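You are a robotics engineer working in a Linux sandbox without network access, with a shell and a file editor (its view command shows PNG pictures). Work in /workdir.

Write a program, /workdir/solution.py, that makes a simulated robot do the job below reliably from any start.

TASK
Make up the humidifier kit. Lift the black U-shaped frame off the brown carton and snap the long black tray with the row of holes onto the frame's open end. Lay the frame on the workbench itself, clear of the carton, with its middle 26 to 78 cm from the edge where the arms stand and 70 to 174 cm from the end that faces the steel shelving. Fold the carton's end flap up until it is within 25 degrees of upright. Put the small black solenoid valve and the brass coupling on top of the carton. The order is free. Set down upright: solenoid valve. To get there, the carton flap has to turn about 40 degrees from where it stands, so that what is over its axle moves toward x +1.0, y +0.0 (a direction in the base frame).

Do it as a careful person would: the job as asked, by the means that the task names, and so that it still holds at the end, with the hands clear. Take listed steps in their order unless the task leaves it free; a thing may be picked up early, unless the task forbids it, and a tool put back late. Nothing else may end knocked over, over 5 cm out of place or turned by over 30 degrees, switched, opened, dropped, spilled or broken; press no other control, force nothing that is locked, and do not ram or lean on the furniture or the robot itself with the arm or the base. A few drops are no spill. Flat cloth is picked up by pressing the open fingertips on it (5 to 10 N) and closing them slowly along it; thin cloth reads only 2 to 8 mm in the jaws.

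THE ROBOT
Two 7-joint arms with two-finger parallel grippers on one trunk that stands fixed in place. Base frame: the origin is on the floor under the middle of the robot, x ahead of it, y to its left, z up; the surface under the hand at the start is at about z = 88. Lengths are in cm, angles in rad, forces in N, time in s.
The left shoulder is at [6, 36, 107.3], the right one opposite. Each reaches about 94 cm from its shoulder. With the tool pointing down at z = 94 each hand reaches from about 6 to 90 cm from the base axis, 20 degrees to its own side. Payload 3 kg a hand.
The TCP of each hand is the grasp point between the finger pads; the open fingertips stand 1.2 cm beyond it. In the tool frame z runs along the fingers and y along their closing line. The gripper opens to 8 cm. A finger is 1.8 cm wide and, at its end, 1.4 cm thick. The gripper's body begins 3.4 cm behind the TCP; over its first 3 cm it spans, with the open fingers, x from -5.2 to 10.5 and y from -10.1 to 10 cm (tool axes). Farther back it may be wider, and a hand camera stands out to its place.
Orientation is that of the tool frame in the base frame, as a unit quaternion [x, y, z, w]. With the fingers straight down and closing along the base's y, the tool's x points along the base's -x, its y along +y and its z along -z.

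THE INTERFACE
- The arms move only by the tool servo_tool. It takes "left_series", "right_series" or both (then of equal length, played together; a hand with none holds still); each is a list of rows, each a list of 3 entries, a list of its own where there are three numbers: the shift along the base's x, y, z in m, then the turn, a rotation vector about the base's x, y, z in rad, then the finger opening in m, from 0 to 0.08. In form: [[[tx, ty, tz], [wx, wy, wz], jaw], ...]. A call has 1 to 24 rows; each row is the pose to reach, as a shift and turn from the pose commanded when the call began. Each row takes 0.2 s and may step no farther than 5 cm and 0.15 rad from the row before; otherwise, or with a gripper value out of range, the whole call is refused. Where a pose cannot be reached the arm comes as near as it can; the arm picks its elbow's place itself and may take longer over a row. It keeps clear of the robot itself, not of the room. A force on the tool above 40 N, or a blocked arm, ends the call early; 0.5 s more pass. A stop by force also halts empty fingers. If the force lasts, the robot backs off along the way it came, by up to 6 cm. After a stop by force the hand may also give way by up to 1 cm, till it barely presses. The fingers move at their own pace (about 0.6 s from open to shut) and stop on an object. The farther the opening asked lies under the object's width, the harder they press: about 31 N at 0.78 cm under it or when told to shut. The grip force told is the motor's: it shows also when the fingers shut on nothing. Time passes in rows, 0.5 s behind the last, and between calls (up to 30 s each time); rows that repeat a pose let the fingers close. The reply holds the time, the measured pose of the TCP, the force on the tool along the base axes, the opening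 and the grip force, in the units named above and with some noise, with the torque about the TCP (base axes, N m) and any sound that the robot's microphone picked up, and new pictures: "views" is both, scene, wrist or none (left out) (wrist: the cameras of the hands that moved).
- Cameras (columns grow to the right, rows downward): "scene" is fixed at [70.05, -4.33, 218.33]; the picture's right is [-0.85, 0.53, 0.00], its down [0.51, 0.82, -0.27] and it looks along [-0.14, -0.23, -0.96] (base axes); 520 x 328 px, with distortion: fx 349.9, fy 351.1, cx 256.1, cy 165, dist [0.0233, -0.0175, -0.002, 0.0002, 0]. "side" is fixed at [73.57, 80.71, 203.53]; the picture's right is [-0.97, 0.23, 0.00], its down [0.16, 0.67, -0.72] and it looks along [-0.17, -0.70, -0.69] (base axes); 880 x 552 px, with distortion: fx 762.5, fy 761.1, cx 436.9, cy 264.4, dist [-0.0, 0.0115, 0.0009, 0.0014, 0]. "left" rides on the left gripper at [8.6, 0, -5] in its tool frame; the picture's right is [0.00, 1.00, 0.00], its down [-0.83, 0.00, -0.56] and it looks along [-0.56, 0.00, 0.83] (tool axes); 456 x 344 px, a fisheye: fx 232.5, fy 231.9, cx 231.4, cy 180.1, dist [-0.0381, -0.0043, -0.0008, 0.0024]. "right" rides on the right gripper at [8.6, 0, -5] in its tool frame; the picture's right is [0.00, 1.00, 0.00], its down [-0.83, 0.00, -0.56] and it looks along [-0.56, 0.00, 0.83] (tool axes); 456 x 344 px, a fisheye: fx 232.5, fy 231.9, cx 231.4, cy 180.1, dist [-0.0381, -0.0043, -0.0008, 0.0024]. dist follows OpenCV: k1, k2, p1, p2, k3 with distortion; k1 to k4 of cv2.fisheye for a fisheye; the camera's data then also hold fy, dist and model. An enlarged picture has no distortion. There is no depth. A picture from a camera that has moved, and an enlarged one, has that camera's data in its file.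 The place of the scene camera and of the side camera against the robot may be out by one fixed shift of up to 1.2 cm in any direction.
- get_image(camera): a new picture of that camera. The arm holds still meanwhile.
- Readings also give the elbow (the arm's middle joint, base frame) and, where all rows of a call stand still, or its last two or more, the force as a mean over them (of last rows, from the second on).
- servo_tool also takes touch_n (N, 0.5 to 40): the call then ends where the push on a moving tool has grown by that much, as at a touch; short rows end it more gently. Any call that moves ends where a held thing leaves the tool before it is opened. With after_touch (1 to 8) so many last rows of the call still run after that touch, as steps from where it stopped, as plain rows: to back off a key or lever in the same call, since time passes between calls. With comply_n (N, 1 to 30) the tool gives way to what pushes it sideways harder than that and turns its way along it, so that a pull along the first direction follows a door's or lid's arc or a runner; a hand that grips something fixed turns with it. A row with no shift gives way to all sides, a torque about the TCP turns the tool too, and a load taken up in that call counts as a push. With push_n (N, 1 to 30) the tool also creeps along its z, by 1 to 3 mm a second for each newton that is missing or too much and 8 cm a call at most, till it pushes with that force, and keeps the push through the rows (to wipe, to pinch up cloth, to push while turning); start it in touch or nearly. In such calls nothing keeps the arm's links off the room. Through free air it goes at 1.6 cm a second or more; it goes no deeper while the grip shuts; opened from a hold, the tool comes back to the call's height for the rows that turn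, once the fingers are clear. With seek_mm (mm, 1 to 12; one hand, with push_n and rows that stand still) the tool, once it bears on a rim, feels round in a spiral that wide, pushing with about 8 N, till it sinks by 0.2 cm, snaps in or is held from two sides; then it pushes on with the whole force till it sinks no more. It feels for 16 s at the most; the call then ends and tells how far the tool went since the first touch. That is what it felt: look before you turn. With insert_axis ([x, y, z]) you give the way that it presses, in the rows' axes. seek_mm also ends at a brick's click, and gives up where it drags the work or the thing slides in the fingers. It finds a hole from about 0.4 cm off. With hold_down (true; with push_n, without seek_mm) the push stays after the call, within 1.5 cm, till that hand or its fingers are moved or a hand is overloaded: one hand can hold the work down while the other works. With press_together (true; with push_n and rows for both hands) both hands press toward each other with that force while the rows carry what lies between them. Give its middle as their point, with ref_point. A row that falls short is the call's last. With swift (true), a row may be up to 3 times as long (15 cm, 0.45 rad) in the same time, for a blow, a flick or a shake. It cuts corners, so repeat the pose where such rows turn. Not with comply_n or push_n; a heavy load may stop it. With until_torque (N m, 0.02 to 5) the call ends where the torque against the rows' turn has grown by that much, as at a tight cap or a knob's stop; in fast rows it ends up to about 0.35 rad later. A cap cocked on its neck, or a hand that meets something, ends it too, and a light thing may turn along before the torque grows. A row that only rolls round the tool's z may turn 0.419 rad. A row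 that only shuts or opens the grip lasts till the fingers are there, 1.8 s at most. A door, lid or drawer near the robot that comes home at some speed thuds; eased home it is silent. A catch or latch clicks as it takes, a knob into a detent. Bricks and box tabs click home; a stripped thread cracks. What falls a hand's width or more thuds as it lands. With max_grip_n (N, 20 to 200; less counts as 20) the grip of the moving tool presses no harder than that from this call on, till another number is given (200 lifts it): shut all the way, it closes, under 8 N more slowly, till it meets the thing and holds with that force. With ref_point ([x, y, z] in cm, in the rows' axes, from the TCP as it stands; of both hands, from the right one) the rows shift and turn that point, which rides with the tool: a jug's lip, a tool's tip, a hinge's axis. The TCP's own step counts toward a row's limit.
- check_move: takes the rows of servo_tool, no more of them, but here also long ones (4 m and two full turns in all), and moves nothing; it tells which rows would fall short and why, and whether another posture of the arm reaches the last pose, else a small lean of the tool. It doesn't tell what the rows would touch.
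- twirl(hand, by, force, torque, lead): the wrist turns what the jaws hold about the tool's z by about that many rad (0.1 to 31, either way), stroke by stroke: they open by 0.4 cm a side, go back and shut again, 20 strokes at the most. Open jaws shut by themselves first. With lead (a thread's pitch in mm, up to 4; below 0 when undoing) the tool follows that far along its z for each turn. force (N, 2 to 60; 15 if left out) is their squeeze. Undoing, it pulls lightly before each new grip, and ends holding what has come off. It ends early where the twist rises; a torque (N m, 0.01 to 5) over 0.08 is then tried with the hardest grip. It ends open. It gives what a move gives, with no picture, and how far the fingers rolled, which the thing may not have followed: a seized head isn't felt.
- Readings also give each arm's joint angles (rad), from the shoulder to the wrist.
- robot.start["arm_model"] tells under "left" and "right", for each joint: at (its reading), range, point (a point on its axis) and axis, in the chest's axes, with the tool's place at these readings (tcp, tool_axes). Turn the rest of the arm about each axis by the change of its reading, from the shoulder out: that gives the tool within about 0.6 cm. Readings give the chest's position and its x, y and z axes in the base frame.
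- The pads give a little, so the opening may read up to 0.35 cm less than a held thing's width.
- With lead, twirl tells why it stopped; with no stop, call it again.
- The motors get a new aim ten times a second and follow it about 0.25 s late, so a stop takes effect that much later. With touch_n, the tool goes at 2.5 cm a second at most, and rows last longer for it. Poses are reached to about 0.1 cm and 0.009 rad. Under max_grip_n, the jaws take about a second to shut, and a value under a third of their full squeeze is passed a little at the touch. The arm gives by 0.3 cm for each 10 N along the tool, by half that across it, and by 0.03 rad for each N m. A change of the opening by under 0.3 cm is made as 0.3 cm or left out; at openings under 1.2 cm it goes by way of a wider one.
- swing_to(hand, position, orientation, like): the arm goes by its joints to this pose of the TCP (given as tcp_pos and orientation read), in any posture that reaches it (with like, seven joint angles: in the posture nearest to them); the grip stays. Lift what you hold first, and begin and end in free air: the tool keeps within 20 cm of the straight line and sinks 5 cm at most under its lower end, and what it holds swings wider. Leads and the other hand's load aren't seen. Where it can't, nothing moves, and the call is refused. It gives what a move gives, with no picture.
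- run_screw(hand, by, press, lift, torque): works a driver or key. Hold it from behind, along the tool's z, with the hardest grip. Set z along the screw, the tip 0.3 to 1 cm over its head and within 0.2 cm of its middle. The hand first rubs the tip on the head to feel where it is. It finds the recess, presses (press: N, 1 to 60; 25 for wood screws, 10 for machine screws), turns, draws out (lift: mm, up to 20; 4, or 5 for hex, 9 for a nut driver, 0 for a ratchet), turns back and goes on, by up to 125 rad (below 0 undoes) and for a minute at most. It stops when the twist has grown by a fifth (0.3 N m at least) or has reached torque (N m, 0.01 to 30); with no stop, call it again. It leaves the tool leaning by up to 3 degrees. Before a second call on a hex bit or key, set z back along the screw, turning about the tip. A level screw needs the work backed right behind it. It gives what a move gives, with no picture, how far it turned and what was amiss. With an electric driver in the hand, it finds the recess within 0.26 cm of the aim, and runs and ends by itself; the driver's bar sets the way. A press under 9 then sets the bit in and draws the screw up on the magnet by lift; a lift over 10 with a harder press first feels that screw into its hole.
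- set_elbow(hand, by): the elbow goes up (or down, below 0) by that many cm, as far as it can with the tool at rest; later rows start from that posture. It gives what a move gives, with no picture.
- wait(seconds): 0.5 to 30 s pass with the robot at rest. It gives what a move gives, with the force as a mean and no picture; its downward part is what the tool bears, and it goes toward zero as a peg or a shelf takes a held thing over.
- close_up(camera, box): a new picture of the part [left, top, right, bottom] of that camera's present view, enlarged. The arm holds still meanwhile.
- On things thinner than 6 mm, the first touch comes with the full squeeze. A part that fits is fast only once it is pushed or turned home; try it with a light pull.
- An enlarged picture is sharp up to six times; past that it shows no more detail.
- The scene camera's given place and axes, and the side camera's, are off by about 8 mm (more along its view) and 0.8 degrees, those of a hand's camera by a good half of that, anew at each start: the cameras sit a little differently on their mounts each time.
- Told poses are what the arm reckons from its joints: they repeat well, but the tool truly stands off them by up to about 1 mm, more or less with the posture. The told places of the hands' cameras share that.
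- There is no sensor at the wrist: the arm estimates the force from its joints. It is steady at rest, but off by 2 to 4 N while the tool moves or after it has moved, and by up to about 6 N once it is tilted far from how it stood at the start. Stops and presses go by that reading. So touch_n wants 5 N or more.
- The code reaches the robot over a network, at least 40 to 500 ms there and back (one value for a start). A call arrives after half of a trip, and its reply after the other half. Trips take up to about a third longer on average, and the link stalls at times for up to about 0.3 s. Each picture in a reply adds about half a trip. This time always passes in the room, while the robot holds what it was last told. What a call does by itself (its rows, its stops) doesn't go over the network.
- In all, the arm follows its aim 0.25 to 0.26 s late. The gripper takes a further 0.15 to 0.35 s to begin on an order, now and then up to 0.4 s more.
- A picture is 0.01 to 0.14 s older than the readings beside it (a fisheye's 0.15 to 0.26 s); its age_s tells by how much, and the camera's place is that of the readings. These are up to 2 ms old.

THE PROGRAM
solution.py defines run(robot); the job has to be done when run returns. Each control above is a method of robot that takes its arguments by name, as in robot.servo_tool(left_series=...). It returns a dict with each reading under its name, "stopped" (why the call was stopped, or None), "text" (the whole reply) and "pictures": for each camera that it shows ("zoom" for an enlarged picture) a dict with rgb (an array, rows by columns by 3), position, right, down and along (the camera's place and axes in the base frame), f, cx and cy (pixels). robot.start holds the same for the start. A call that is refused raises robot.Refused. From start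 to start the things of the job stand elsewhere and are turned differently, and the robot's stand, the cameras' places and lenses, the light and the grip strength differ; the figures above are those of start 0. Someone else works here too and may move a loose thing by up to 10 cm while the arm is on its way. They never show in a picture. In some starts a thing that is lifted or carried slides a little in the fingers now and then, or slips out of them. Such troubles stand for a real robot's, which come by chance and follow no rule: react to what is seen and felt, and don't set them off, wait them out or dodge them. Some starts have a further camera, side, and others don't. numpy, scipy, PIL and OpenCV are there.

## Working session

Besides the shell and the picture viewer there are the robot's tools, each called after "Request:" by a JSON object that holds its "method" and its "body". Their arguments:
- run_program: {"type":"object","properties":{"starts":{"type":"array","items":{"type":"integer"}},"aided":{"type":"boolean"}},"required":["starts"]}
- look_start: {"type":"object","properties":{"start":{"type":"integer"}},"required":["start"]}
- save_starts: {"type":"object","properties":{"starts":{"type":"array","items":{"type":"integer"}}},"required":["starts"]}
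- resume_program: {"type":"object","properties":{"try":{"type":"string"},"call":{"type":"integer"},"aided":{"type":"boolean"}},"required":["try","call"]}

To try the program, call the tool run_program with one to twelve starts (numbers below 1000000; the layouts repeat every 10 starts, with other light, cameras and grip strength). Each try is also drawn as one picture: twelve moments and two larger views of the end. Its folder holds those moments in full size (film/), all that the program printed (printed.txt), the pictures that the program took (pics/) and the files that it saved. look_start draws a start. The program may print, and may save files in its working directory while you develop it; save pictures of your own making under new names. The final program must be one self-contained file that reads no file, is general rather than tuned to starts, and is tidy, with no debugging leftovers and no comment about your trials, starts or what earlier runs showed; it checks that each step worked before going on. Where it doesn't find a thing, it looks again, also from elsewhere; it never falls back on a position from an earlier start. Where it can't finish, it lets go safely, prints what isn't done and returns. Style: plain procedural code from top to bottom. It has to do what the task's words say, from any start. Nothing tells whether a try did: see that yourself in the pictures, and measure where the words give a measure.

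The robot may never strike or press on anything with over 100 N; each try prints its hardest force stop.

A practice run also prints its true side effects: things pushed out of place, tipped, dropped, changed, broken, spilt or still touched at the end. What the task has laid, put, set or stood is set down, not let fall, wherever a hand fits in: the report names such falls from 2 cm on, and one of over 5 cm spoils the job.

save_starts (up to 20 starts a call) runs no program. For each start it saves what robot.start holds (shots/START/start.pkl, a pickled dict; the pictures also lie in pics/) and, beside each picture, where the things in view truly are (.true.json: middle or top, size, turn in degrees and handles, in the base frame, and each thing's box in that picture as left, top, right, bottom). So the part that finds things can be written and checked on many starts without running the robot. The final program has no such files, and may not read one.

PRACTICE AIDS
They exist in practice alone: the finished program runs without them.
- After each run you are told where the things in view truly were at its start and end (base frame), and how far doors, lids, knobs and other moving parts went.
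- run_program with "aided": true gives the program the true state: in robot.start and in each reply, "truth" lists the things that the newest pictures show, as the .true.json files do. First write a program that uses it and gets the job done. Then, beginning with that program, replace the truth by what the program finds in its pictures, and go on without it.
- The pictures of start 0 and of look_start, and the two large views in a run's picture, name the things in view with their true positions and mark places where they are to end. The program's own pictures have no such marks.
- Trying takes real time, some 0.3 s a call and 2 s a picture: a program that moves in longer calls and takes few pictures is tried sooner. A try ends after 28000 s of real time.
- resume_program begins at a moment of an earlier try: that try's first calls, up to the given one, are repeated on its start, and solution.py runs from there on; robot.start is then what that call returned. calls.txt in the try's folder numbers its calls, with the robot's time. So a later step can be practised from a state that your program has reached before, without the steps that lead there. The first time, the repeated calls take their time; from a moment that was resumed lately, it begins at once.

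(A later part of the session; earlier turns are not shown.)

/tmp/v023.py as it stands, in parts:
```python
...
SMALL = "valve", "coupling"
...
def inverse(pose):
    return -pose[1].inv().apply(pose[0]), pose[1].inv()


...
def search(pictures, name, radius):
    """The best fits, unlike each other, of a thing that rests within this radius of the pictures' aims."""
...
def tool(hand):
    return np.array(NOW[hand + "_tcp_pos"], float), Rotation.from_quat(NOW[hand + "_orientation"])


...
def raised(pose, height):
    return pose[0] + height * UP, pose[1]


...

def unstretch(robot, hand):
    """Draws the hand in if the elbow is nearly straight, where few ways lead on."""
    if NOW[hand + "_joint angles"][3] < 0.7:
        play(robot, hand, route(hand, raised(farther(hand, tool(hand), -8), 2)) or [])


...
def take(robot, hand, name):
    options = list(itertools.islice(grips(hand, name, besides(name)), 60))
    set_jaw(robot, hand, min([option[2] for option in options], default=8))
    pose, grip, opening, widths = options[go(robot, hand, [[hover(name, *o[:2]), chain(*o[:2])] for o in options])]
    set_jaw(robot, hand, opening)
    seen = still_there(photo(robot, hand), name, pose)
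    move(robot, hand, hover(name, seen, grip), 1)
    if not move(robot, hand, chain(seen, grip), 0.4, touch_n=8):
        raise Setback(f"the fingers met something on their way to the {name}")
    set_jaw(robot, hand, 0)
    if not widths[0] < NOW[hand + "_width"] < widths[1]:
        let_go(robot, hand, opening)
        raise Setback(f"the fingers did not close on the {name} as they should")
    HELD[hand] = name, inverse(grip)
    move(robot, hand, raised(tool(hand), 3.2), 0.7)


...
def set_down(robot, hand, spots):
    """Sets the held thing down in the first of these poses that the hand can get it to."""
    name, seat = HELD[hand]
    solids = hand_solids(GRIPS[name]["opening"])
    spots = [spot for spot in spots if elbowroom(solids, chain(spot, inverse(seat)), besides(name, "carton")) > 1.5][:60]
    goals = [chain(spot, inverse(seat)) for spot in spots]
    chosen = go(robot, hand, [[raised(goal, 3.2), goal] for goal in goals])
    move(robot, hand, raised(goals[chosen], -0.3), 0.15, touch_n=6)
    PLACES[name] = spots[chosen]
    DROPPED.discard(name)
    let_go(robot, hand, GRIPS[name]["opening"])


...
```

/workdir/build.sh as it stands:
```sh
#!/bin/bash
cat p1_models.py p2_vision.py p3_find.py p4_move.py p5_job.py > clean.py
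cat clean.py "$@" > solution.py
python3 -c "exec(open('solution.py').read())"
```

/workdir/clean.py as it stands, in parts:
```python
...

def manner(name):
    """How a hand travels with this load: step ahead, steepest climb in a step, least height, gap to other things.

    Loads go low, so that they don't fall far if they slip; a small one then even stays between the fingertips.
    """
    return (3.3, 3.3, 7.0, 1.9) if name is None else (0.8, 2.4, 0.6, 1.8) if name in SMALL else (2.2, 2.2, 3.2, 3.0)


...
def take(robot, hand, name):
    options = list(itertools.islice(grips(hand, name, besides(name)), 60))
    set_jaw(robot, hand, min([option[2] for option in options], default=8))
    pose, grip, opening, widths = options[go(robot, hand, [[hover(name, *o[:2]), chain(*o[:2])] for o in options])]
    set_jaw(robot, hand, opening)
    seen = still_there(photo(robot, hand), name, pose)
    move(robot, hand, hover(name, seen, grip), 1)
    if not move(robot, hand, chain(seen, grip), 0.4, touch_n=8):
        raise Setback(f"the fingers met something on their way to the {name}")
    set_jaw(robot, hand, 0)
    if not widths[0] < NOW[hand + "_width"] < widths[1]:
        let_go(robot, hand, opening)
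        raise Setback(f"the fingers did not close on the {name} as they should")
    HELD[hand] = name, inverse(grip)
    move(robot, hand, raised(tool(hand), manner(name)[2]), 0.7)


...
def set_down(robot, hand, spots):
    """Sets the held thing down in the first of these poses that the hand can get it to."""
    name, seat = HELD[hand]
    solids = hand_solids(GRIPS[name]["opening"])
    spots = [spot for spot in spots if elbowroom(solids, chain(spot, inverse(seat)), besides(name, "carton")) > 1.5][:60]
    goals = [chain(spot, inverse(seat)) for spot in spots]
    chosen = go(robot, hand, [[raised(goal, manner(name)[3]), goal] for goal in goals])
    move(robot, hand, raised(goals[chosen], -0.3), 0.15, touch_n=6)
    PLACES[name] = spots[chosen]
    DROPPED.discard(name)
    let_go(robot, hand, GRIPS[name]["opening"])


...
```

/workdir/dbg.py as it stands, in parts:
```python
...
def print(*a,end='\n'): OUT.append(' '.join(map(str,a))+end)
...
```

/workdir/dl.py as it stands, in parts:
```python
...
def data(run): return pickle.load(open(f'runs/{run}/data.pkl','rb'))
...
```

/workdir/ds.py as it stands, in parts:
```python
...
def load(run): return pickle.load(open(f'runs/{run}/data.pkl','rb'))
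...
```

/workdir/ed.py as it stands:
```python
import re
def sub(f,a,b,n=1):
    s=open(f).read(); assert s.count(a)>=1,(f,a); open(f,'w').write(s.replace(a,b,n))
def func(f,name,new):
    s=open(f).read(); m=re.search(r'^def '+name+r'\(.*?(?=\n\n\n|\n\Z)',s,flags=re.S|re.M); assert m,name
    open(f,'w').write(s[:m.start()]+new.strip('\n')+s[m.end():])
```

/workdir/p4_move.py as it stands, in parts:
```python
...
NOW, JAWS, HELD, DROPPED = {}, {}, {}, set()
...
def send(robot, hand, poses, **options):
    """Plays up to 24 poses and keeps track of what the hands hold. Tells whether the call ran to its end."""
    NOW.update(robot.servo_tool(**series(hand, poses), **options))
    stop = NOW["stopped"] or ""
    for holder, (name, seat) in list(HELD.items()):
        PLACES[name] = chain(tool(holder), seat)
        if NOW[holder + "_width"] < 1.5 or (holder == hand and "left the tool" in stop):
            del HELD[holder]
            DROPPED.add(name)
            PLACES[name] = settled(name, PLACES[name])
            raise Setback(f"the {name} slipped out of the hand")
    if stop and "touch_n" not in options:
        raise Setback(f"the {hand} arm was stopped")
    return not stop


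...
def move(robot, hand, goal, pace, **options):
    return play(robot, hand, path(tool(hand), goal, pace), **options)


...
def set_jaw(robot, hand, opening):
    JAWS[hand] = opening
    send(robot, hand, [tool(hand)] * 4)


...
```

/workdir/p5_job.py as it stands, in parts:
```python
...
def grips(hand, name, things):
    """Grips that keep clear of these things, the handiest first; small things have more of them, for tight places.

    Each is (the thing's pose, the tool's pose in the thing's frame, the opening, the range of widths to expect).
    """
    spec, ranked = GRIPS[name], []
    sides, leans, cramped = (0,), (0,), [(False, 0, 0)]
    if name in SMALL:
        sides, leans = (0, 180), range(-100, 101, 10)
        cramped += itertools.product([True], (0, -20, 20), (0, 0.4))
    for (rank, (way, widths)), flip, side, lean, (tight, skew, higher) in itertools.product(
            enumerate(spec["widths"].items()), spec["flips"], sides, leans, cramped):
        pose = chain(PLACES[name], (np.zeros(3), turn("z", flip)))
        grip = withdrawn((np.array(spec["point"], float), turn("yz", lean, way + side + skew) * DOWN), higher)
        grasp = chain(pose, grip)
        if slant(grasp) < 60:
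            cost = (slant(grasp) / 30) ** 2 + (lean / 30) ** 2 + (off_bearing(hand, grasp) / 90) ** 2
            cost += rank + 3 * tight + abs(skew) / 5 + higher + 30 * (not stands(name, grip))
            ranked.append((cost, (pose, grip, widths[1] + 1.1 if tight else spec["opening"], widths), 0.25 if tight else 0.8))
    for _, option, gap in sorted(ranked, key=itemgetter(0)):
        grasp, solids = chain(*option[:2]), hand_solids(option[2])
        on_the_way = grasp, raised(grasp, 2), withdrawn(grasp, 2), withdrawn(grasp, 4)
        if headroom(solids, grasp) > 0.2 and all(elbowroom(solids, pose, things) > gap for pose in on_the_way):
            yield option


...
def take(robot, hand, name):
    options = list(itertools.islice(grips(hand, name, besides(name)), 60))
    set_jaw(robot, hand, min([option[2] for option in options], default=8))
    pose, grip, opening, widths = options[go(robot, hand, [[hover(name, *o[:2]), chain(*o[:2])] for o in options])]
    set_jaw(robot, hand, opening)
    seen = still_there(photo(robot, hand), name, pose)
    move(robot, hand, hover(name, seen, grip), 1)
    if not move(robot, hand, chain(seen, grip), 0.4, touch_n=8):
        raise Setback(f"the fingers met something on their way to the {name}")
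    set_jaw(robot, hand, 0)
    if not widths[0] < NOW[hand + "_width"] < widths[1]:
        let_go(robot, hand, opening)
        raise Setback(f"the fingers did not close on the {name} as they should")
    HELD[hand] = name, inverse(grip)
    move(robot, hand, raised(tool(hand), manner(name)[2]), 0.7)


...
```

```bash
cd /workdir && cat > rev.py <<'EOF'
import re
from ed import sub, func
old=open('/tmp/v023.py').read()
def grab(name):
    return re.search(r'^def %s\(.*?(?=^\n\n\S)'%name, old, re.S|re.M).group(0)
s=open('p4_move.py').read()
a=s.index('def manner(name):'); b=s.index('def unstretch(')
open('p4_move.py','w').write(s[:a]+grab('route')+'\n\n'+s[b:])
sub('p5_job.py','raised(tool(hand), manner(name)[2])','raised(tool(hand), 3.2)')
sub('p5_job.py','raised(goal, manner(name)[3])','raised(goal, 3.2)')
EOF
python3 rev.py && ./build.sh && diff /tmp/v023.py clean.py; ls runs/024_start44/ runs/025_start44/ runs/024_start44/pics | head -40; python3 - <<'EOF'
import pickle
for r in ('023_start44',):
    d=pickle.load(open(f'/workdir/runs/{r}/data.pkl','rb'))
    for i in (34,38): print(d['log'][i]['truth'].get('brass coupling'))
EOF
```

```text
790c790
<     "coupling": dict(point=(0, 0, 0.3), opening=8, widths={90: (4.8, 5.5), 0: (2.0, 3.3)}, flips=(0,), share=0.45),
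---
>     "coupling": dict(point=(0, 0, 0.25), opening=8, widths={90: (4.8, 5.5), 0: (2.0, 3.3)}, flips=(0,), share=0.45),
1112c1112
< def put_on_carton(robot, name, x):
---
> def put_on_carton(robot, name, place):
1121c1121
<     wanted = at(PLACES["carton"], (x, 0, 0))
---
>     wanted = at(PLACES["carton"], place)
1128c1128
<     return put_on_carton(robot, "coupling", -5)
---
>     return put_on_carton(robot, "coupling", (-5, -5, 0))
1132c1132
<     return put_on_carton(robot, "valve", 5)
---
>     return put_on_carton(robot, "valve", (10, 5, 0))
1172c1172
<              "the coupling is not on the carton": (put_coupling, 7), "the valve is not on the carton": (put_valve, 7)}
---
>              "the valve is not on the carton": (put_valve, 8), "the coupling is not on the carton": (put_coupling, 8)}
1179,1180d1178
< 
< 
runs/024_start44/:
calls.txt
data.pkl
film
film.png
log.txt
pics
printed.txt
solution.py
zooms.png

runs/024_start44/pics:
246_right.json
246_right.png
249_right.json
249_right.png
253_right.json
253_right.png
256_right.json
256_right.png
260_right.json
260_right.png
261_zoom.json
261_zoom.png
266_right.json
266_right.png
267_zoom.json
267_zoom.png
271_right.json
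271_right.png
272_zoom.json
272_zoom.png
275_right.json
275_right.png
276_zoom.json
276_zoom.png

runs/025_start44/:
calls.txt
data.pkl
{'name': 'brass coupling', 'centre': [32.8, -55.9, 89.4], 'size': [5.2, 3.1, 2.7], 'yaw': 145.0, 'tilt': 0, 'foot_top_z': [88.0, 90.7]}
{'name': 'brass coupling', 'centre': [33.7, -28.2, 89.3], 'size': [5.2, 3.1, 2.7], 'yaw': -121.0, 'tilt': 120, 'foot_top_z': [87.3, 91.4]}
```

```bash
cd /workdir && ./build.sh dbg.py
```

```text
(no output)
```

Request:
{"method": "run_program", "body": {"starts": [50,51,52,53,54,55,56,57,58,59]}}

```text
start 50: the program ran to its end; ended at 555 s after 311 calls; force stops 0; side effects: none; picture: runs/029_start50/film.png
truly, at the start (base frame, cm): new pad frame middle [53.0, -4.8, 95.8], turned 180.0 degrees; grey workbench top [82.0, -35.0, 88.0], turned -90.0 degrees; carton flap middle [31.1, -2.0, 89.7], turned to 45.0 degrees (shut 0.0, open 170.0); brass coupling middle [67.0, -82.8, 89.4], turned 117.0 degrees; water panel carton middle [50.1, -2.0, 90.5], turned 0.0 degrees; solenoid valve middle [78.6, -31.0, 90.9], turned 80.0 degrees; tuck tongue middle [30.1, -2.0, 91.9], turned to -0.0 degrees (shut 0.0, open 95.0); clean distribution tray middle [55.0, -35.0, 90.5], turned 0.0 degrees; new water panel middle [50.3, -2.0, 90.3], turned 90.0 degrees
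truly, at the end (base frame, cm): new pad frame middle [87.6, 4.1, 91.2], turned -165.0 degrees; grey workbench top [82.0, -35.0, 88.0], turned -90.0 degrees; carton flap middle [32.6, -2.0, 90.3], turned to 18.5 degrees (shut 0.0, open 170.0); brass coupling middle [46.1, -6.9, 94.4], turned 120.0 degrees; water panel carton middle [50.8, -2.0, 90.5], turned 0.0 degrees; solenoid valve middle [60.7, 2.7, 95.9], turned 120.0 degrees; ink pad middle [65.4, 48.5, 88.6], turned -90.0 degrees; cleaning cloth middle [45.5, 70.4, 88.3], its own corners [[31.1, 83.5, 88.3], [32.5, 56.7, 88.6], [59.7, 57.8, 88.1], [59.0, 84.4, 88.3]], 96% lying open
truly, parts that move: carton flap turns from 0 (shut) to 170 (open) degrees: 45 at the start, 18.5 to 45 on the way, 18.5 at the end; tuck tongue turns from 0 (shut) to 95 (open) degrees: -0 at the start, -0 to 0.2 on the way, 0.1 at the end; ink pad lid turns from 0 (shut) to 180 (open) degrees: 180 at the start, 180 to 180 on the way, 180 at the end; parcel scale tare button slides from 0 (shut) to 2 (open) mm: -0 at the start, -0 to -0 on the way, -0 at the end; spray bottle trigger turns from 0 (shut) to 20 (open) degrees: -0 at the start, -0 to -0 on the way, -0 at the end; power switch turns from 0 (shut) to 70 (open) degrees: 0 at the start, 0 to 0 on the way, 0 at the end; humidity dial turns from 0 (shut) to 270 (open) degrees: 0 at the start, 0 to 0 on the way, 0 at the end; water valve lever turns from 0 (shut) to 90 (open) degrees: 0 at the start, 0 to 0 on the way, 0 at the end
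The kit is made up.

start 51: the program ran to its end; ended at 616 s after 369 calls; force stops 0; side effects: none; picture: runs/029_start51/film.png
truly, at the start (base frame, cm): new pad frame middle [48.0, -4.8, 95.8], turned 180.0 degrees; grey workbench top [77.0, -35.0, 88.0], turned -90.0 degrees; carton flap middle [26.1, -2.0, 89.7], turned to 45.0 degrees (shut 0.0, open 170.0); brass coupling middle [68.6, -58.8, 89.4], turned -162.0 degrees; water panel carton middle [45.1, -2.0, 90.5], turned 0.0 degrees; solenoid valve middle [74.4, -32.6, 90.9], turned -81.0 degrees; clean distribution tray middle [50.0, -35.0, 90.5], turned 0.0 degrees
truly, at the end (base frame, cm): new pad frame middle [80.0, 4.1, 91.2], turned 179.0 degrees; grey workbench top [77.0, -35.0, 88.0], turned -90.0 degrees; carton flap middle [27.3, -2.0, 90.3], turned to 18.5 degrees (shut 0.0, open 170.0); brass coupling middle [40.5, -7.0, 94.4], turned -60.0 degrees; water panel carton middle [45.5, -2.0, 90.5], turned 0.0 degrees; solenoid valve middle [55.7, 3.3, 95.9], turned -60.0 degrees; ink pad middle [60.4, 48.5, 88.6], turned -90.0 degrees; cleaning cloth middle [40.5, 70.4, 88.3], its own corners [[26.1, 83.5, 88.3], [27.5, 56.7, 88.6], [54.7, 57.8, 88.1], [54.0, 84.4, 88.3]], 96% lying open; ink pad lid middle [67.8, 48.5, 88.2], turned to 180.0 degrees (shut 0.0, open 180.0)
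truly, parts that move: carton flap turns from 0 (shut) to 170 (open) degrees: 45 at the start, 18.5 to 45 on the way, 18.5 at the end; ink pad lid turns from 0 (shut) to 180 (open) degrees: 180 at the start, 180 to 180 on the way, 180 at the end; tuck tongue turns from 0 (shut) to 95 (open) degrees: -0 at the start, -0 to 0.2 on the way, 0.1 at the end; parcel scale tare button slides from 0 (shut) to 2 (open) mm: -0 at the start, -0 to -0 on the way, -0 at the end; spray bottle trigger turns from 0 (shut) to 20 (open) degrees: -0 at the start, -0 to -0 on the way, -0 at the end; power switch turns from 0 (shut) to 70 (open) degrees: 0 at the start, 0 to 0 on the way, 0 at the end; humidity dial turns from 0 (shut) to 270 (open) degrees: 0 at the start, 0 to 0 on the way, 0 at the end; water valve lever turns from 0 (shut) to 90 (open) degrees: 0 at the start, 0 to 0 on the way, 0 at the end
Setback: the tray did not snap on.
The kit is made up.

start 52: the program ran to its end; ended at 499 s after 302 calls; force stops 0; side effects: none; picture: runs/029_start52/film.png
truly, at the start (base frame, cm): new pad frame middle [48.0, -4.8, 95.8], turned 180.0 degrees; grey workbench top [77.0, -35.0, 88.0], turned -90.0 degrees; carton flap middle [26.1, -2.0, 89.7], turned to 45.0 degrees (shut 0.0, open 170.0); brass coupling middle [36.0, -64.9, 89.4], turned -34.0 degrees; water panel carton middle [45.1, -2.0, 90.5], turned 0.0 degrees; solenoid valve middle [54.9, -47.7, 90.9], turned -19.0 degrees; clean distribution tray middle [50.0, -35.0, 90.5], turned 0.0 degrees
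truly, at the end (base frame, cm): new pad frame middle [80.3, -0.1, 91.2], turned -180.0 degrees; grey workbench top [77.0, -35.0, 88.0], turned -90.0 degrees; carton flap middle [27.4, -1.9, 90.3], turned to 18.5 degrees (shut 0.0, open 170.0); brass coupling middle [40.8, -6.7, 94.4], turned 120.0 degrees; water panel carton middle [45.6, -1.9, 90.5], turned 0.0 degrees; solenoid valve middle [55.9, 3.6, 95.9], turned -60.0 degrees; ink pad middle [60.4, 48.5, 88.6], turned -90.0 degrees; rubber stamp middle [64.0, 60.0, 91.9], turned -86.0 degrees; cleaning cloth middle [40.5, 70.4, 88.3], its own corners [[26.1, 83.5, 88.3], [27.5, 56.7, 88.6], [54.7, 57.8, 88.1], [54.0, 84.4, 88.3]], 96% lying open; ink pad lid middle [67.8, 48.5, 88.2], turned to 180.0 degrees (shut 0.0, open 180.0)
truly, parts that move: carton flap turns from 0 (shut) to 170 (open) degrees: 45 at the start, 18.4 to 45 on the way, 18.5 at the end; ink pad lid turns from 0 (shut) to 180 (open) degrees: 180 at the start, 180 to 180 on the way, 180 at the end; tuck tongue turns from 0 (shut) to 95 (open) degrees: -0 at the start, -0 to 0.3 on the way, 0.3 at the end; parcel scale tare button slides from 0 (shut) to 2 (open) mm: -0 at the start, -0 to -0 on the way, -0 at the end; spray bottle trigger turns from 0 (shut) to 20 (open) degrees: -0 at the start, -0 to -0 on the way, -0 at the end; power switch turns from 0 (shut) to 70 (open) degrees: 0 at the start, 0 to 0 on the way, 0 at the end; water valve lever turns from 0 (shut) to 90 (open) degrees: 0 at the start, 0 to 0 on the way, 0 at the end
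The kit is made up.

start 53: the program ran to its end; ended at 499 s after 303 calls; force stops 0; side effects: none; picture: runs/029_start53/film.png
truly, at the start (base frame, cm): new pad frame middle [48.0, -4.8, 95.8], turned 180.0 degrees; grey workbench top [77.0, -35.0, 88.0], turned -90.0 degrees; carton flap middle [26.1, -2.0, 89.7], turned to 45.0 degrees (shut 0.0, open 170.0); brass coupling middle [67.1, -66.9, 89.4], turned -112.0 degrees; water panel carton middle [45.1, -2.0, 90.5], turned 0.0 degrees; solenoid valve middle [73.9, -29.3, 90.9], turned 8.0 degrees; clean distribution tray middle [50.0, -35.0, 90.5], turned 0.0 degrees; tuck tongue middle [25.1, -2.0, 91.9], turned to -0.0 degrees (shut 0.0, open 95.0)
truly, at the end (base frame, cm): new pad frame middle [79.8, -0.5, 91.2], turned 180.0 degrees; grey workbench top [77.0, -35.0, 88.0], turned -90.0 degrees; carton flap middle [27.5, -2.0, 90.3], turned to 18.5 degrees (shut 0.0, open 170.0); brass coupling middle [40.9, -7.1, 94.4], turned -60.0 degrees; water panel carton middle [45.6, -2.0, 90.5], turned 0.0 degrees; solenoid valve middle [55.3, 2.5, 95.9], turned 120.0 degrees; ink pad middle [60.4, 48.5, 88.6], turned -90.0 degrees; rubber stamp middle [64.0, 60.0, 91.9], turned -86.0 degrees; ink pad lid middle [67.8, 48.5, 88.2], turned to 180.0 degrees (shut 0.0, open 180.0)
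truly, parts that move: carton flap turns from 0 (shut) to 170 (open) degrees: 45 at the start, 18.4 to 45 on the way, 18.5 at the end; tuck tongue turns from 0 (shut) to 95 (open) degrees: -0 at the start, -0 to 0.3 on the way, 0.3 at the end; ink pad lid turns from 0 (shut) to 180 (open) degrees: 180 at the start, 180 to 180 on the way, 180 at the end; parcel scale tare button slides from 0 (shut) to 2 (open) mm: -0 at the start, -0 to -0 on the way, -0 at the end; spray bottle trigger turns from 0 (shut) to 20 (open) degrees: -0 at the start, -0 to -0 on the way, -0 at the end; power switch turns from 0 (shut) to 70 (open) degrees: 0 at the start, 0 to 0 on the way, 0 at the end; humidity dial turns from 0 (shut) to 270 (open) degrees: 0 at the start, 0 to 0 on the way, 0 at the end; water valve lever turns from 0 (shut) to 90 (open) degrees: 0 at the start, 0 to 0 on the way, 0 at the end
The kit is made up.

start 54: the program ran to its end; ended at 557 s after 348 calls; force stops 0; side effects: pipe coupling tipped; picture: runs/029_start54/film.png
truly, at the start (base frame, cm): new pad frame middle [53.0, -4.8, 95.8], turned 180.0 degrees; grey workbench top [82.0, -35.0, 88.0], turned -90.0 degrees; carton flap middle [31.1, -2.0, 89.7], turned to 45.0 degrees (shut 0.0, open 170.0); brass coupling middle [32.8, -55.9, 89.4], turned 144.0 degrees; water panel carton middle [50.1, -2.0, 90.5], turned 0.0 degrees; solenoid valve middle [79.4, -55.6, 90.9], turned -49.0 degrees; clean distribution tray middle [55.0, -35.0, 90.5], turned 0.0 degrees; tuck tongue middle [30.1, -2.0, 91.9], turned to -0.0 degrees (shut 0.0, open 95.0)
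truly, at the end (base frame, cm): new pad frame middle [87.3, 4.0, 91.2], turned -165.0 degrees; grey workbench top [82.0, -35.0, 88.0], turned -90.0 degrees; carton flap middle [32.4, -1.9, 90.3], turned to 18.5 degrees (shut 0.0, open 170.0); brass coupling middle [45.7, -7.0, 94.3], turned -60.0 degrees; water panel carton middle [50.6, -1.9, 90.5], turned 0.0 degrees; solenoid valve middle [60.9, 3.1, 95.9], turned -60.0 degrees; ink pad middle [65.4, 48.5, 88.6], turned -90.0 degrees; cleaning cloth middle [45.6, 70.4, 88.3], its own corners [[31.2, 83.5, 88.3], [32.5, 56.7, 88.6], [59.7, 57.8, 88.1], [59.0, 84.4, 88.3]], 96% lying open
truly, parts that move: carton flap turns from 0 (shut) to 170 (open) degrees: 45 at the start, 18.5 to 45 on the way, 18.5 at the end; tuck tongue turns from 0 (shut) to 95 (open) degrees: -0 at the start, -0 to 0.3 on the way, 0.2 at the end; ink pad lid turns from 0 (shut) to 180 (open) degrees: 180 at the start, 180 to 180 on the way, 180 at the end; parcel scale tare button slides from 0 (shut) to 2 (open) mm: -0 at the start, -0 to -0 on the way, -0 at the end; spray bottle trigger turns from 0 (shut) to 20 (open) degrees: -0 at the start, -0 to -0 on the way, -0 at the end; power switch turns from 0 (shut) to 70 (open) degrees: 0 at the start, 0 to 0 on the way, 0 at the end; humidity dial turns from 0 (shut) to 270 (open) degrees: 0 at the start, 0 to 0 on the way, 0 at the end
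Setback: the valve slipped out of the hand.
Setback: the coupling slipped out of the hand.
The kit is made up.

start 55: the program ran to its end; ended at 712 s after 391 calls; force stops 0; side effects: pipe coupling tipped; picture: runs/029_start55/film.png
truly, at the start (base frame, cm): new pad frame middle [48.0, 5.2, 95.8], turned 180.0 degrees; grey workbench top [77.0, -25.0, 88.0], turned -90.0 degrees; carton flap middle [26.1, 8.0, 89.7], turned to 45.0 degrees (shut 0.0, open 170.0); brass coupling middle [41.2, -72.7, 89.4], turned -113.0 degrees; water panel carton middle [45.1, 8.0, 90.5], turned 0.0 degrees; solenoid valve middle [51.7, -34.1, 90.9], turned 6.0 degrees; clean distribution tray middle [50.0, -25.0, 90.5], turned 0.0 degrees; tuck tongue middle [25.1, 8.0, 91.9], turned to -0.0 degrees (shut 0.0, open 95.0)
truly, at the end (base frame, cm): new pad frame middle [79.9, 9.1, 91.2], turned -180.0 degrees; grey workbench top [77.0, -25.0, 88.0], turned -90.0 degrees; carton flap middle [27.4, 8.0, 90.3], turned to 18.5 degrees (shut 0.0, open 170.0); brass coupling middle [40.5, 3.0, 94.3], turned -30.0 degrees; water panel carton middle [45.6, 8.0, 90.5], turned 0.0 degrees; solenoid valve middle [55.2, 12.7, 95.9], turned 120.0 degrees; power switch middle [66.4, -89.5, 112.6], turned to 0.0 degrees (shut 0.0, open 70.0)
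truly, parts that move: carton flap turns from 0 (shut) to 170 (open) degrees: 45 at the start, 18.4 to 45 on the way, 18.5 at the end; tuck tongue turns from 0 (shut) to 95 (open) degrees: -0 at the start, -0 to 0.3 on the way, 0.3 at the end; power switch turns from 0 (shut) to 70 (open) degrees: 0 at the start, 0 to 0 on the way, 0 at the end; ink pad lid turns from 0 (shut) to 180 (open) degrees: 180 at the start, 180 to 180 on the way, 180 at the end; parcel scale tare button slides from 0 (shut) to 2 (open) mm: -0 at the start, -0 to -0 on the way, -0 at the end; spray bottle trigger turns from 0 (shut) to 20 (open) degrees: -0 at the start, -0 to -0 on the way, -0 at the end; humidity dial turns from 0 (shut) to 270 (open) degrees: 0 at the start, 0 to 0 on the way, 0 at the end; blower switch turns from 0 (shut) to 70 (open) degrees: 0 at the start, 0 to 0 on the way, 0 at the end
Setback: the valve slipped out of the hand.
Setback: the coupling slipped out of the hand.
The kit is made up.

start 56: the program ran to its end; ended at 548 s after 300 calls; force stops 0; side effects: none; picture: runs/029_start56/film.png
truly, at the start (base frame, cm): new pad frame middle [48.0, -4.8, 95.8], turned 180.0 degrees; grey workbench top [77.0, -35.0, 88.0], turned -90.0 degrees; carton flap middle [26.1, -2.0, 89.7], turned to 45.0 degrees (shut 0.0, open 170.0); brass coupling middle [33.1, -82.4, 89.4], turned -106.0 degrees; water panel carton middle [45.1, -2.0, 90.5], turned 0.0 degrees; solenoid valve middle [73.1, -40.7, 90.9], turned 121.0 degrees; clean distribution tray middle [50.0, -35.0, 90.5], turned 0.0 degrees; tuck tongue middle [25.1, -2.0, 91.9], turned to -0.0 degrees (shut 0.0, open 95.0)
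truly, at the end (base frame, cm): new pad frame middle [80.8, -0.5, 91.3], turned -180.0 degrees; grey workbench top [77.0, -35.0, 88.0], turned -90.0 degrees; carton flap middle [27.4, -2.0, 90.3], turned to 18.5 degrees (shut 0.0, open 170.0); brass coupling middle [40.4, -7.1, 94.4], turned -60.0 degrees; water panel carton middle [45.6, -2.0, 90.5], turned 0.0 degrees; solenoid valve middle [55.1, 2.7, 95.9], turned 120.0 degrees; ink pad middle [60.4, 48.5, 88.6], turned -90.0 degrees; rubber stamp middle [64.0, 60.0, 91.9], turned -86.0 degrees; cleaning cloth middle [40.5, 70.4, 88.3], its own corners [[26.1, 83.5, 88.3], [27.5, 56.7, 88.6], [54.7, 57.8, 88.1], [54.0, 84.4, 88.3]], 96% lying open; ink pad lid middle [67.8, 48.5, 88.2], turned to 180.0 degrees (shut 0.0, open 180.0)
truly, parts that move: carton flap turns from 0 (shut) to 170 (open) degrees: 45 at the start, 18.5 to 45 on the way, 18.5 at the end; tuck tongue turns from 0 (shut) to 95 (open) degrees: -0 at the start, -0 to 0.3 on the way, 0.2 at the end; ink pad lid turns from 0 (shut) to 180 (open) degrees: 180 at the start, 180 to 180 on the way, 180 at the end; parcel scale tare button slides from 0 (shut) to 2 (open) mm: -0 at the start, -0 to -0 on the way, -0 at the end; spray bottle trigger turns from 0 (shut) to 20 (open) degrees: -0 at the start, -0 to -0 on the way, -0 at the end; power switch turns from 0 (shut) to 70 (open) degrees: 0 at the start, 0 to 0 on the way, 0 at the end; humidity dial turns from 0 (shut) to 270 (open) degrees: 0 at the start, 0 to 0 on the way, 0 at the end; water valve lever turns from 0 (shut) to 90 (open) degrees: 0 at the start, 0 to 0 on the way, 0 at the end
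The kit is made up.

start 57: the program ran to its end; ended at 559 s after 320 calls; force stops 0; side effects: none; picture: runs/029_start57/film.png
truly, at the start (base frame, cm): new pad frame middle [48.0, 0.2, 95.8], turned 180.0 degrees; grey workbench top [77.0, -30.0, 88.0], turned -90.0 degrees; carton flap middle [26.1, 3.0, 89.7], turned to 45.0 degrees (shut 0.0, open 170.0); brass coupling middle [38.7, -70.0, 89.4], turned 134.0 degrees; water panel carton middle [45.1, 3.0, 90.5], turned 0.0 degrees; solenoid valve middle [52.9, -51.2, 90.9], turned -148.0 degrees; clean distribution tray middle [50.0, -30.0, 90.5], turned 0.0 degrees
truly, at the end (base frame, cm): new pad frame middle [79.8, 7.6, 91.2], turned 180.0 degrees; grey workbench top [77.0, -30.0, 88.0], turned -90.0 degrees; carton flap middle [27.3, 3.0, 90.3], turned to 18.5 degrees (shut 0.0, open 170.0); brass coupling middle [40.4, -1.9, 94.4], turned 120.0 degrees; water panel carton middle [45.4, 3.0, 90.5], turned 0.0 degrees; solenoid valve middle [55.5, 8.3, 95.9], turned -60.0 degrees; ink pad middle [60.4, 53.5, 88.6], turned -90.0 degrees; ink pad lid middle [67.8, 53.5, 88.2], turned to 180.0 degrees (shut 0.0, open 180.0)
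truly, parts that move: carton flap turns from 0 (shut) to 170 (open) degrees: 45 at the start, 18.4 to 45 on the way, 18.5 at the end; ink pad lid turns from 0 (shut) to 180 (open) degrees: 180 at the start, 180 to 180 on the way, 180 at the end; tuck tongue turns from 0 (shut) to 95 (open) degrees: -0 at the start, -0 to 0.3 on the way, 0.3 at the end; parcel scale tare button slides from 0 (shut) to 2 (open) mm: -0 at the start, -0 to -0 on the way, -0 at the end; spray bottle trigger turns from 0 (shut) to 20 (open) degrees: -0 at the start, -0 to -0 on the way, -0 at the end; power switch turns from 0 (shut) to 70 (open) degrees: 0 at the start, 0 to 0 on the way, 0 at the end; humidity dial turns from 0 (shut) to 270 (open) degrees: 0 at the start, 0 to 0 on the way, 0 at the end; blower switch turns from 0 (shut) to 70 (open) degrees: 0 at the start, 0 to 0 on the way, 0 at the end
Setback: the coupling slipped out of the hand.
The kit is made up.

start 58: the program ran to its end; ended at 532 s after 320 calls; force stops 0; side effects: none; picture: runs/029_start58/film.png
truly, at the start (base frame, cm): new pad frame middle [48.0, -4.8, 95.8], turned 180.0 degrees; grey workbench top [77.0, -35.0, 88.0], turned -90.0 degrees; carton flap middle [26.1, -2.0, 89.7], turned to 45.0 degrees (shut 0.0, open 170.0); brass coupling middle [30.4, -63.9, 89.4], turned 52.0 degrees; water panel carton middle [45.1, -2.0, 90.5], turned 0.0 degrees; solenoid valve middle [60.8, -58.8, 90.9], turned -179.0 degrees; clean distribution tray middle [50.0, -35.0, 90.5], turned 0.0 degrees; tuck tongue middle [25.1, -2.0, 91.9], turned to -0.0 degrees (shut 0.0, open 95.0)
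truly, at the end (base frame, cm): new pad frame middle [79.8, -0.4, 91.2], turned 180.0 degrees; grey workbench top [77.0, -35.0, 88.0], turned -90.0 degrees; carton flap middle [27.4, -2.0, 90.3], turned to 18.5 degrees (shut 0.0, open 170.0); brass coupling middle [40.5, -7.0, 94.4], turned 120.0 degrees; water panel carton middle [45.5, -2.0, 90.5], turned 0.0 degrees; solenoid valve middle [55.5, 3.1, 95.9], turned -60.0 degrees; ink pad middle [60.4, 48.5, 88.6], turned -90.0 degrees; rubber stamp middle [64.0, 60.0, 91.9], turned -86.0 degrees; cleaning cloth middle [40.5, 70.4, 88.3], its own corners [[26.1, 83.5, 88.3], [27.5, 56.7, 88.6], [54.7, 57.8, 88.1], [54.0, 84.4, 88.3]], 96% lying open; ink pad lid middle [67.8, 48.5, 88.2], turned to 180.0 degrees (shut 0.0, open 180.0)
truly, parts that move: carton flap turns from 0 (shut) to 170 (open) degrees: 45 at the start, 18.5 to 45 on the way, 18.5 at the end; tuck tongue turns from 0 (shut) to 95 (open) degrees: -0 at the start, -0 to 0.3 on the way, 0.2 at the end; ink pad lid turns from 0 (shut) to 180 (open) degrees: 180 at the start, 180 to 180 on the way, 180 at the end; spray bottle trigger turns from 0 (shut) to 20 (open) degrees: -0 at the start, -0 to -0 on the way, -0 at the end; power switch turns from 0 (shut) to 70 (open) degrees: 0 at the start, 0 to 0 on the way, 0 at the end; humidity dial turns from 0 (shut) to 270 (open) degrees: 0 at the start, 0 to 0 on the way, 0 at the end; parcel scale tare button slides from 0 (shut) to 2 (open) mm: -0 at the start, -0 to -0 on the way, -0 at the end; water valve lever turns from 0 (shut) to 90 (open) degrees: 0 at the start, 0 to 0 on the way, 0 at the end
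Setback: the coupling slipped out of the hand.
The kit is made up.

start 59: the program ran to its end; ended at 596 s after 299 calls; force stops 0; side effects: none; picture: runs/029_start59/film.png
truly, at the start (base frame, cm): new pad frame middle [48.0, 0.2, 95.8], turned 180.0 degrees; grey workbench top [77.0, -30.0, 88.0], turned -90.0 degrees; carton flap middle [26.1, 3.0, 89.7], turned to 45.0 degrees (shut 0.0, open 170.0); brass coupling middle [58.0, -64.5, 89.4], turned -171.0 degrees; water panel carton middle [45.1, 3.0, 90.5], turned 0.0 degrees; solenoid valve middle [71.7, -25.5, 90.9], turned 33.0 degrees; clean distribution tray middle [50.0, -30.0, 90.5], turned 0.0 degrees; tuck tongue middle [25.1, 3.0, 91.9], turned to -0.0 degrees (shut 0.0, open 95.0)
truly, at the end (base frame, cm): new pad frame middle [81.2, 5.2, 91.2], turned 180.0 degrees; grey workbench top [77.0, -30.0, 88.0], turned -90.0 degrees; carton flap middle [27.6, 3.1, 90.3], turned to 18.5 degrees (shut 0.0, open 170.0); brass coupling middle [41.1, -2.0, 94.4], turned -60.0 degrees; water panel carton middle [45.8, 3.0, 90.5], turned 0.0 degrees; solenoid valve middle [55.6, 7.7, 95.9], turned 120.0 degrees; ink pad middle [60.4, 53.5, 88.6], turned -90.0 degrees; rubber stamp middle [64.0, 65.0, 91.9], turned -86.0 degrees; ink pad lid middle [67.8, 53.5, 88.2], turned to 180.0 degrees (shut 0.0, open 180.0)
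truly, parts that move: carton flap turns from 0 (shut) to 170 (open) degrees: 45 at the start, 18.5 to 45 on the way, 18.5 at the end; tuck tongue turns from 0 (shut) to 95 (open) degrees: -0 at the start, -0 to 0.2 on the way, 0.2 at the end; ink pad lid turns from 0 (shut) to 180 (open) degrees: 180 at the start, 180 to 180 on the way, 180 at the end; parcel scale tare button slides from 0 (shut) to 2 (open) mm: -0 at the start, -0 to -0 on the way, -0 at the end; spray bottle trigger turns from 0 (shut) to 20 (open) degrees: -0 at the start, -0 to -0 on the way, -0 at the end; power switch turns from 0 (shut) to 70 (open) degrees: 0 at the start, 0 to 0 on the way, 0 at the end; humidity dial turns from 0 (shut) to 270 (open) degrees: 0 at the start, 0 to 0 on the way, 0 at the end; blower switch turns from 0 (shut) to 70 (open) degrees: 0 at the start, 0 to 0 on the way, 0 at the end
The kit is made up.
```

View /workdir/runs/029_start54/film.png

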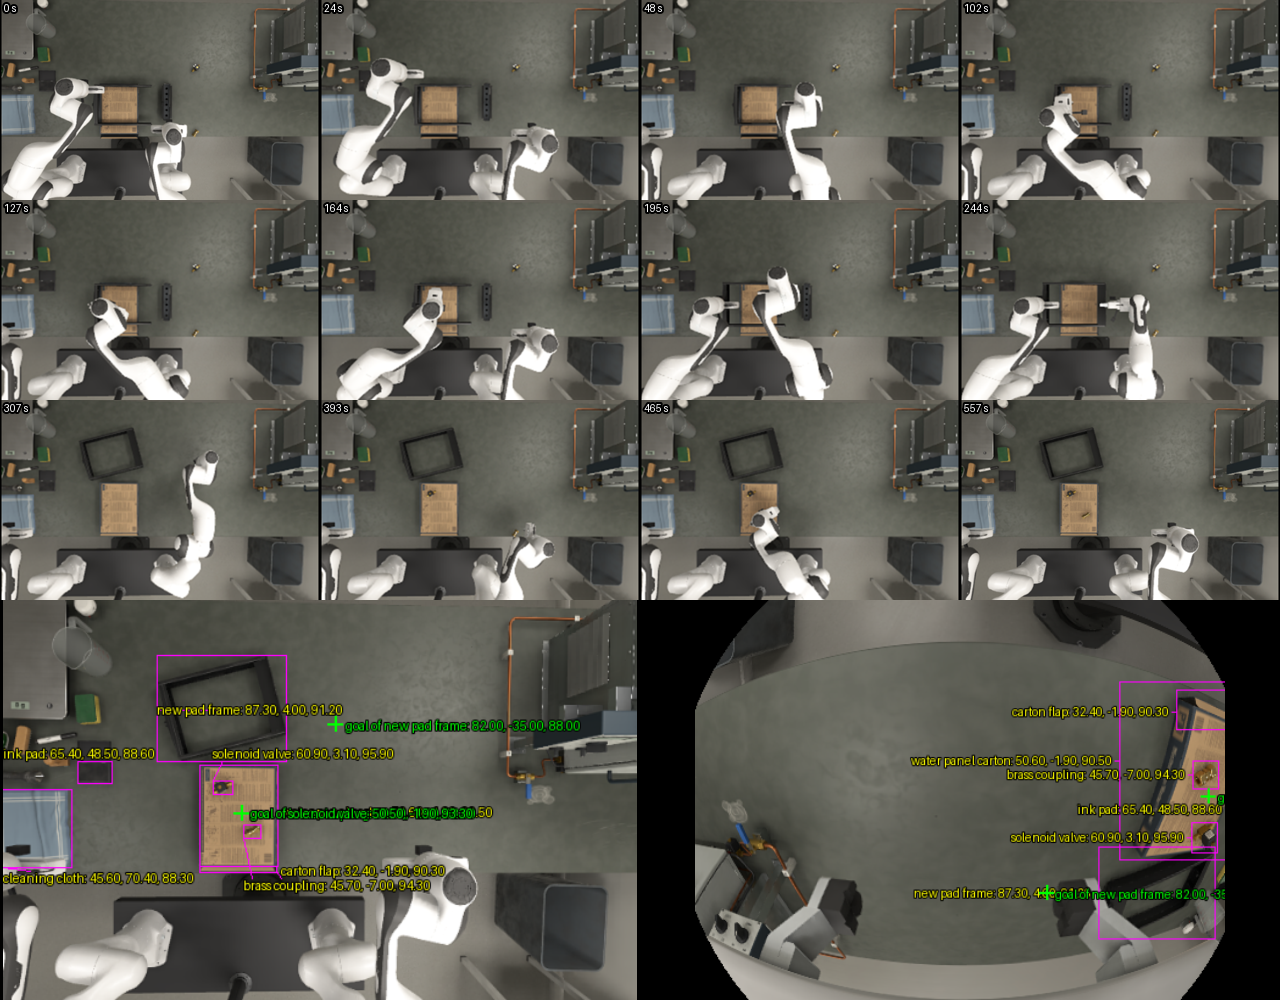

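```bash
cd /workdir && grep -E "air|slide|press|took|sag|out|Setback|set " runs/029_start51/log.txt | cut -c1-260; echo; for d in runs/029_*; do echo "$d $(grep -E 'press' $d/log.txt | cut -c1-230)"; done; for s in 54 55 57 58; do echo == $s; grep -A2 -E "STOP" runs/029_start$s/log.txt | cut -c1-170; done
```

```text
[200|25|c102] took frame w 3.01 g 40.6 slant 0 lean 0
[212|27|c110] air [0.78] delta [-0.04, 0.01, 0.12] [-0.3, 0.3, -0.8] 
[228|28|c119] took tray w 4.5 g 40.0 slant 0 lean 0
[242|28|c132] slide (0, 0) True
[270|28|c157] press 2/35.36 7/35.31 12/35.30 9/35.33 12/35.27 17/35.30 20/35.28 14/34.32 16/34.27 19/34.28 21/34.27 23/34.28 27/34.26 30/34.28 32/34.27 36/34.26 38/34.26 11/34.27 5/34.29 4/34.26
Setback: the tray did not snap on.
[289|28|c163] set tray [46.2, -30.0, 90.5] [0.0, 0.0, 30.0]
[315|33|c180] air [0.8] delta [0.27, -0.04, -0.33] [0.4, 1.3, 0.2] 
[331|34|c189] took tray w 4.5 g 39.9 slant 0 lean 0
[346|34|c202] slide (0, 0) True
[362|34|c217] press 3/35.30 6/35.27 6/35.26 13/35.24 18/35.23 16/35.22 18/35.14S 7/35.13 4/35.15 3/35.14
[364|34|c218] sag [0.08, -0.09, -0.36]
[368|34|c220] out [0.02, 0.01, -0.01]
[388|34|c228] set kit [79.7, 4.0, 91.15] [-1.1, 0.0, 0.0]
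[440|41|c266] took valve w 3.19 g 39.9 slant 0 lean 0
[454|41|c271] set valve [55.31, 3.09, 93.0] [0.0, 0.0, 120.0]
[504|48|c301] took coupling w 5.21 g 40.5 slant 0 lean 0
[521|48|c307] set coupling [40.36, -6.98, 94.3] [0.0, 0.0, 120.0]

runs/029_start50 [279|28|c150] press -0/35.36 3/35.22 3/35.22 9/35.19 13/35.17 11/35.20 17/35.18 18/35.18 20/35.13 23/35.09S 6/35.13 2/35.13 1/35.13
runs/029_start51 [270|28|c157] press 2/35.36 7/35.31 12/35.30 9/35.33 12/35.27 17/35.30 20/35.28 14/34.32 16/34.27 19/34.28 21/34.27 23/34.28 27/34.26 30/34.28 32/34.27 36/34.26 38/34.26 11/34.27 5/34.29 4/34.26
[362|34|c217] press 3/35.30 6/35.27 6/35.26 13/35.24 18/35.23 16/35.22 18/35.14S 7/35.13 4/35.15 3/35.14
runs/029_start52 [250|28|c150] press -2/35.28 -0/35.17 8/35.18 6/35.18 13/35.15 14/35.15 13/35.13 17/35.13 20/35.18 22/35.03S 6/35.05 1/35.05 -2/35.04
runs/029_start53 [251|28|c150] press 5/35.28 8/35.20 16/35.19 14/35.18 18/35.19 17/35.17 19/35.21 22/35.16 25/35.15 28/35.06S 13/35.08 8/35.08 7/35.08
runs/029_start54 [243|28|c147] press 2/35.33 4/35.20 6/35.21 10/35.18 12/35.15 13/35.19 16/35.08S 6/35.07 4/35.08 3/35.08
runs/029_start55 [396|42|c213] press 0/35.27 1/35.20 5/35.16 12/35.15 11/35.16 16/35.11 17/35.10 19/35.02S 6/35.04 2/35.04 2/35.04
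runs/029_start56 [274|28|c147] press 2/35.28 7/35.24 7/35.23 8/35.23 16/35.19 17/35.20 19/35.10S 7/35.12 3/35.13 2/35.11
runs/029_start57 [260|28|c146] press -3/35.30 1/35.22 8/35.19 8/35.19 11/35.20 14/35.18 15/35.10S 4/35.09 0/35.09 0/35.09
runs/029_start58 [250|28|c147] press -1/35.40 0/35.22 4/35.21 7/35.21 10/35.21 12/35.17 14/35.12S 4/35.10 -1/35.12 -1/35.12
runs/029_start59 [298|28|c147] press 3/35.29 5/35.15 7/35.13 8/35.16 16/35.10 18/35.13 19/35.09 22/35.02S 10/35.02 6/35.03 4/35.04
== 54
[319|35|c201] STOP right stopped in row 14 (right hand): the held thing left the tool; the commanded [71.7, -32.33, 95.27]
Setback: the valve slipped out of the hand.
[339|38|c214] rec valve 13 True [0.88, 0.32, 0.27, 0.87] [72.04, -37.11, 88.0] [0.0, -0.0, 133.0] 4s
--
[424|46|c260] STOP right stopped in row 18 (right hand): the held thing left the tool; the commanded [41.35, -23.39, 97.65]
Setback: the coupling slipped out of the hand.
[438|49|c270] rec coupling 13 True [0.9, 0.36, 0.35, 0.92] [41.95, -30.42, 89.3] [-0.0, 0.0, 56.2] 2s
== 55
[209|25|c102] STOP right stopped in row 5 (right hand): the held thing left the tool; the commanded  [51.81, -34.35, 95.27]
Setback: the valve slipped out of the hand.
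[230|28|c114] rec tray 13 True 0.76 [50.06, -24.92, 90.5] [0.0, -0.0, 0.1] 0s
--
[555|56|c300] STOP right stopped in row 24 (right hand): the held thing left the tool; the commanded [40.63, -25.04, 92.75]
Setback: the coupling slipped out of the hand.
[576|59|c312] rec coupling 13 True [0.9, 0.49, 0.53, 0.91] [39.69, -28.97, 89.3] [0.0, -0.0, 98.9] 2s
== 57
[412|42|c232] STOP right stopped in row 23 (right hand): the held thing left the tool; the commanded [39.58, -25.6, 92.77]
Setback: the coupling slipped out of the hand.
[433|45|c244] rec coupling 13 True [0.9, 0.43, 0.32, 0.94] [39.87, -30.68, 89.3] [-0.0, 0.0, 118.5] 2s
== 58
[392|42|c233] STOP right stopped in row 1 (right hand): the held thing left the tool; the commanded  [30.31, -63.88, 92.82]
Setback: the coupling slipped out of the hand.
[408|45|c243] rec coupling 13 True [0.92, 0.39, 0.38, 0.91] [31.5, -64.65, 89.3] [0.0, 0.0, 48.3] 2s
```

```bash
cd /workdir && ls runs/025_start44 runs/025_start44/pics | head -30; python3 -c "
from PIL import Image
import glob
for f in glob.glob('runs/02[45]_start44/*.png'): print(f, Image.open(f).size)"; cat runs/024_start44/log.txt runs/025_start44/log.txt | cut -c1-200 | tail
```

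```text
runs/025_start44:
calls.txt
data.pkl
film
film.png
log.txt
pics
printed.txt
solution.py
zooms.png

runs/025_start44/pics:
223_right.json
223_right.png
227_right.json
227_right.png
230_right.json
230_right.png
233_right.json
233_right.png
238_right.json
238_right.png
239_zoom.json
239_zoom.png
244_right.json
244_right.png
245_zoom.json
245_zoom.png
248_right.json
248_right.png
runs/024_start44/zooms.png (1824, 344)
runs/024_start44/film.png (1280, 1000)
runs/025_start44/zooms.png (1824, 344)
runs/025_start44/film.png (1280, 1000)
[390|3|c9] rec coupling 13 True 0.92 [33.78, -28.13, 89.3] [-0.0, 0.0, 58.8] 0s
[415|7|c28] real 35
[353|3|c9] rec coupling 13 True 0.9 [32.92, -55.93, 89.3] [-0.0, 0.0, 144.6] 0s
[380|7|c28] real 37
```

View /workdir/runs/024_start44/zooms.png

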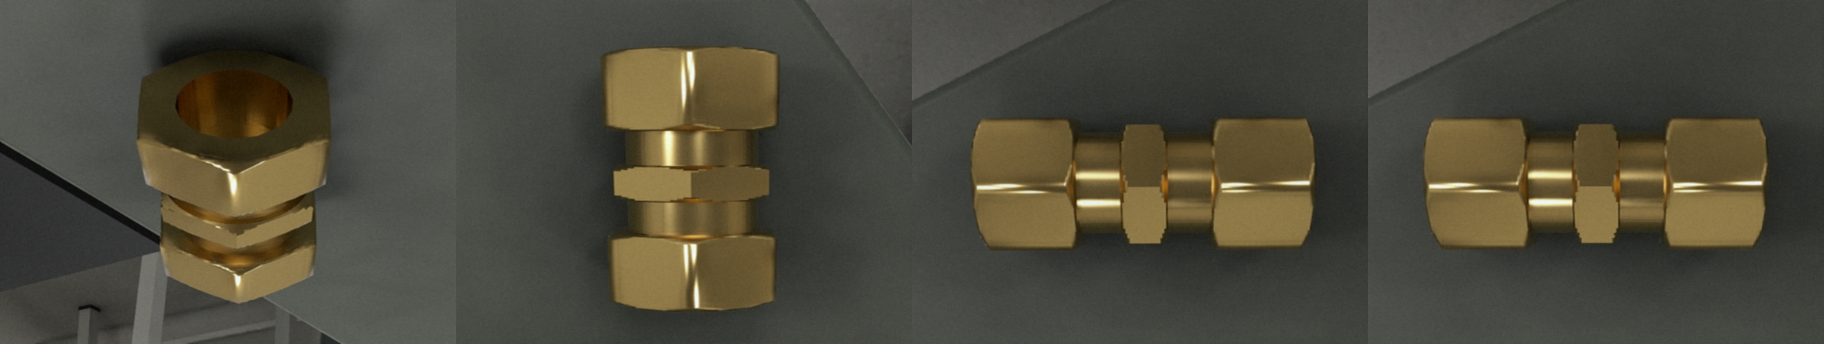

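```bash
cd /workdir && cp p4_move.py p4_v29.py && cp p5_job.py p5_v29.py && cat > e30.py <<'EOF'
from ed import sub
sub('p5_job.py','''    HELD[hand] = name, inverse(grip)
    move(robot, hand, raised(tool(hand), 3.2), 0.7)''','''    if name in SMALL:
        set_jaw(robot, hand, NOW[hand + "_width"] - 0.2)
    HELD[hand] = name, inverse(grip)
    move(robot, hand, raised(tool(hand), 3.2), 0.7)''')
sub('p4_move.py','''        if NOW[holder + "_width"] < 1.5 or (holder == hand and "left the tool" in stop):''','''        empty = NOW[holder + "_width"] < 1.5 or NOW[holder + "_grasp_force"] < 5
        if empty or (holder == hand and "left the tool" in stop):''')
EOF
python3 e30.py && ./build.sh dbg.py
```

```text
(no output)
```

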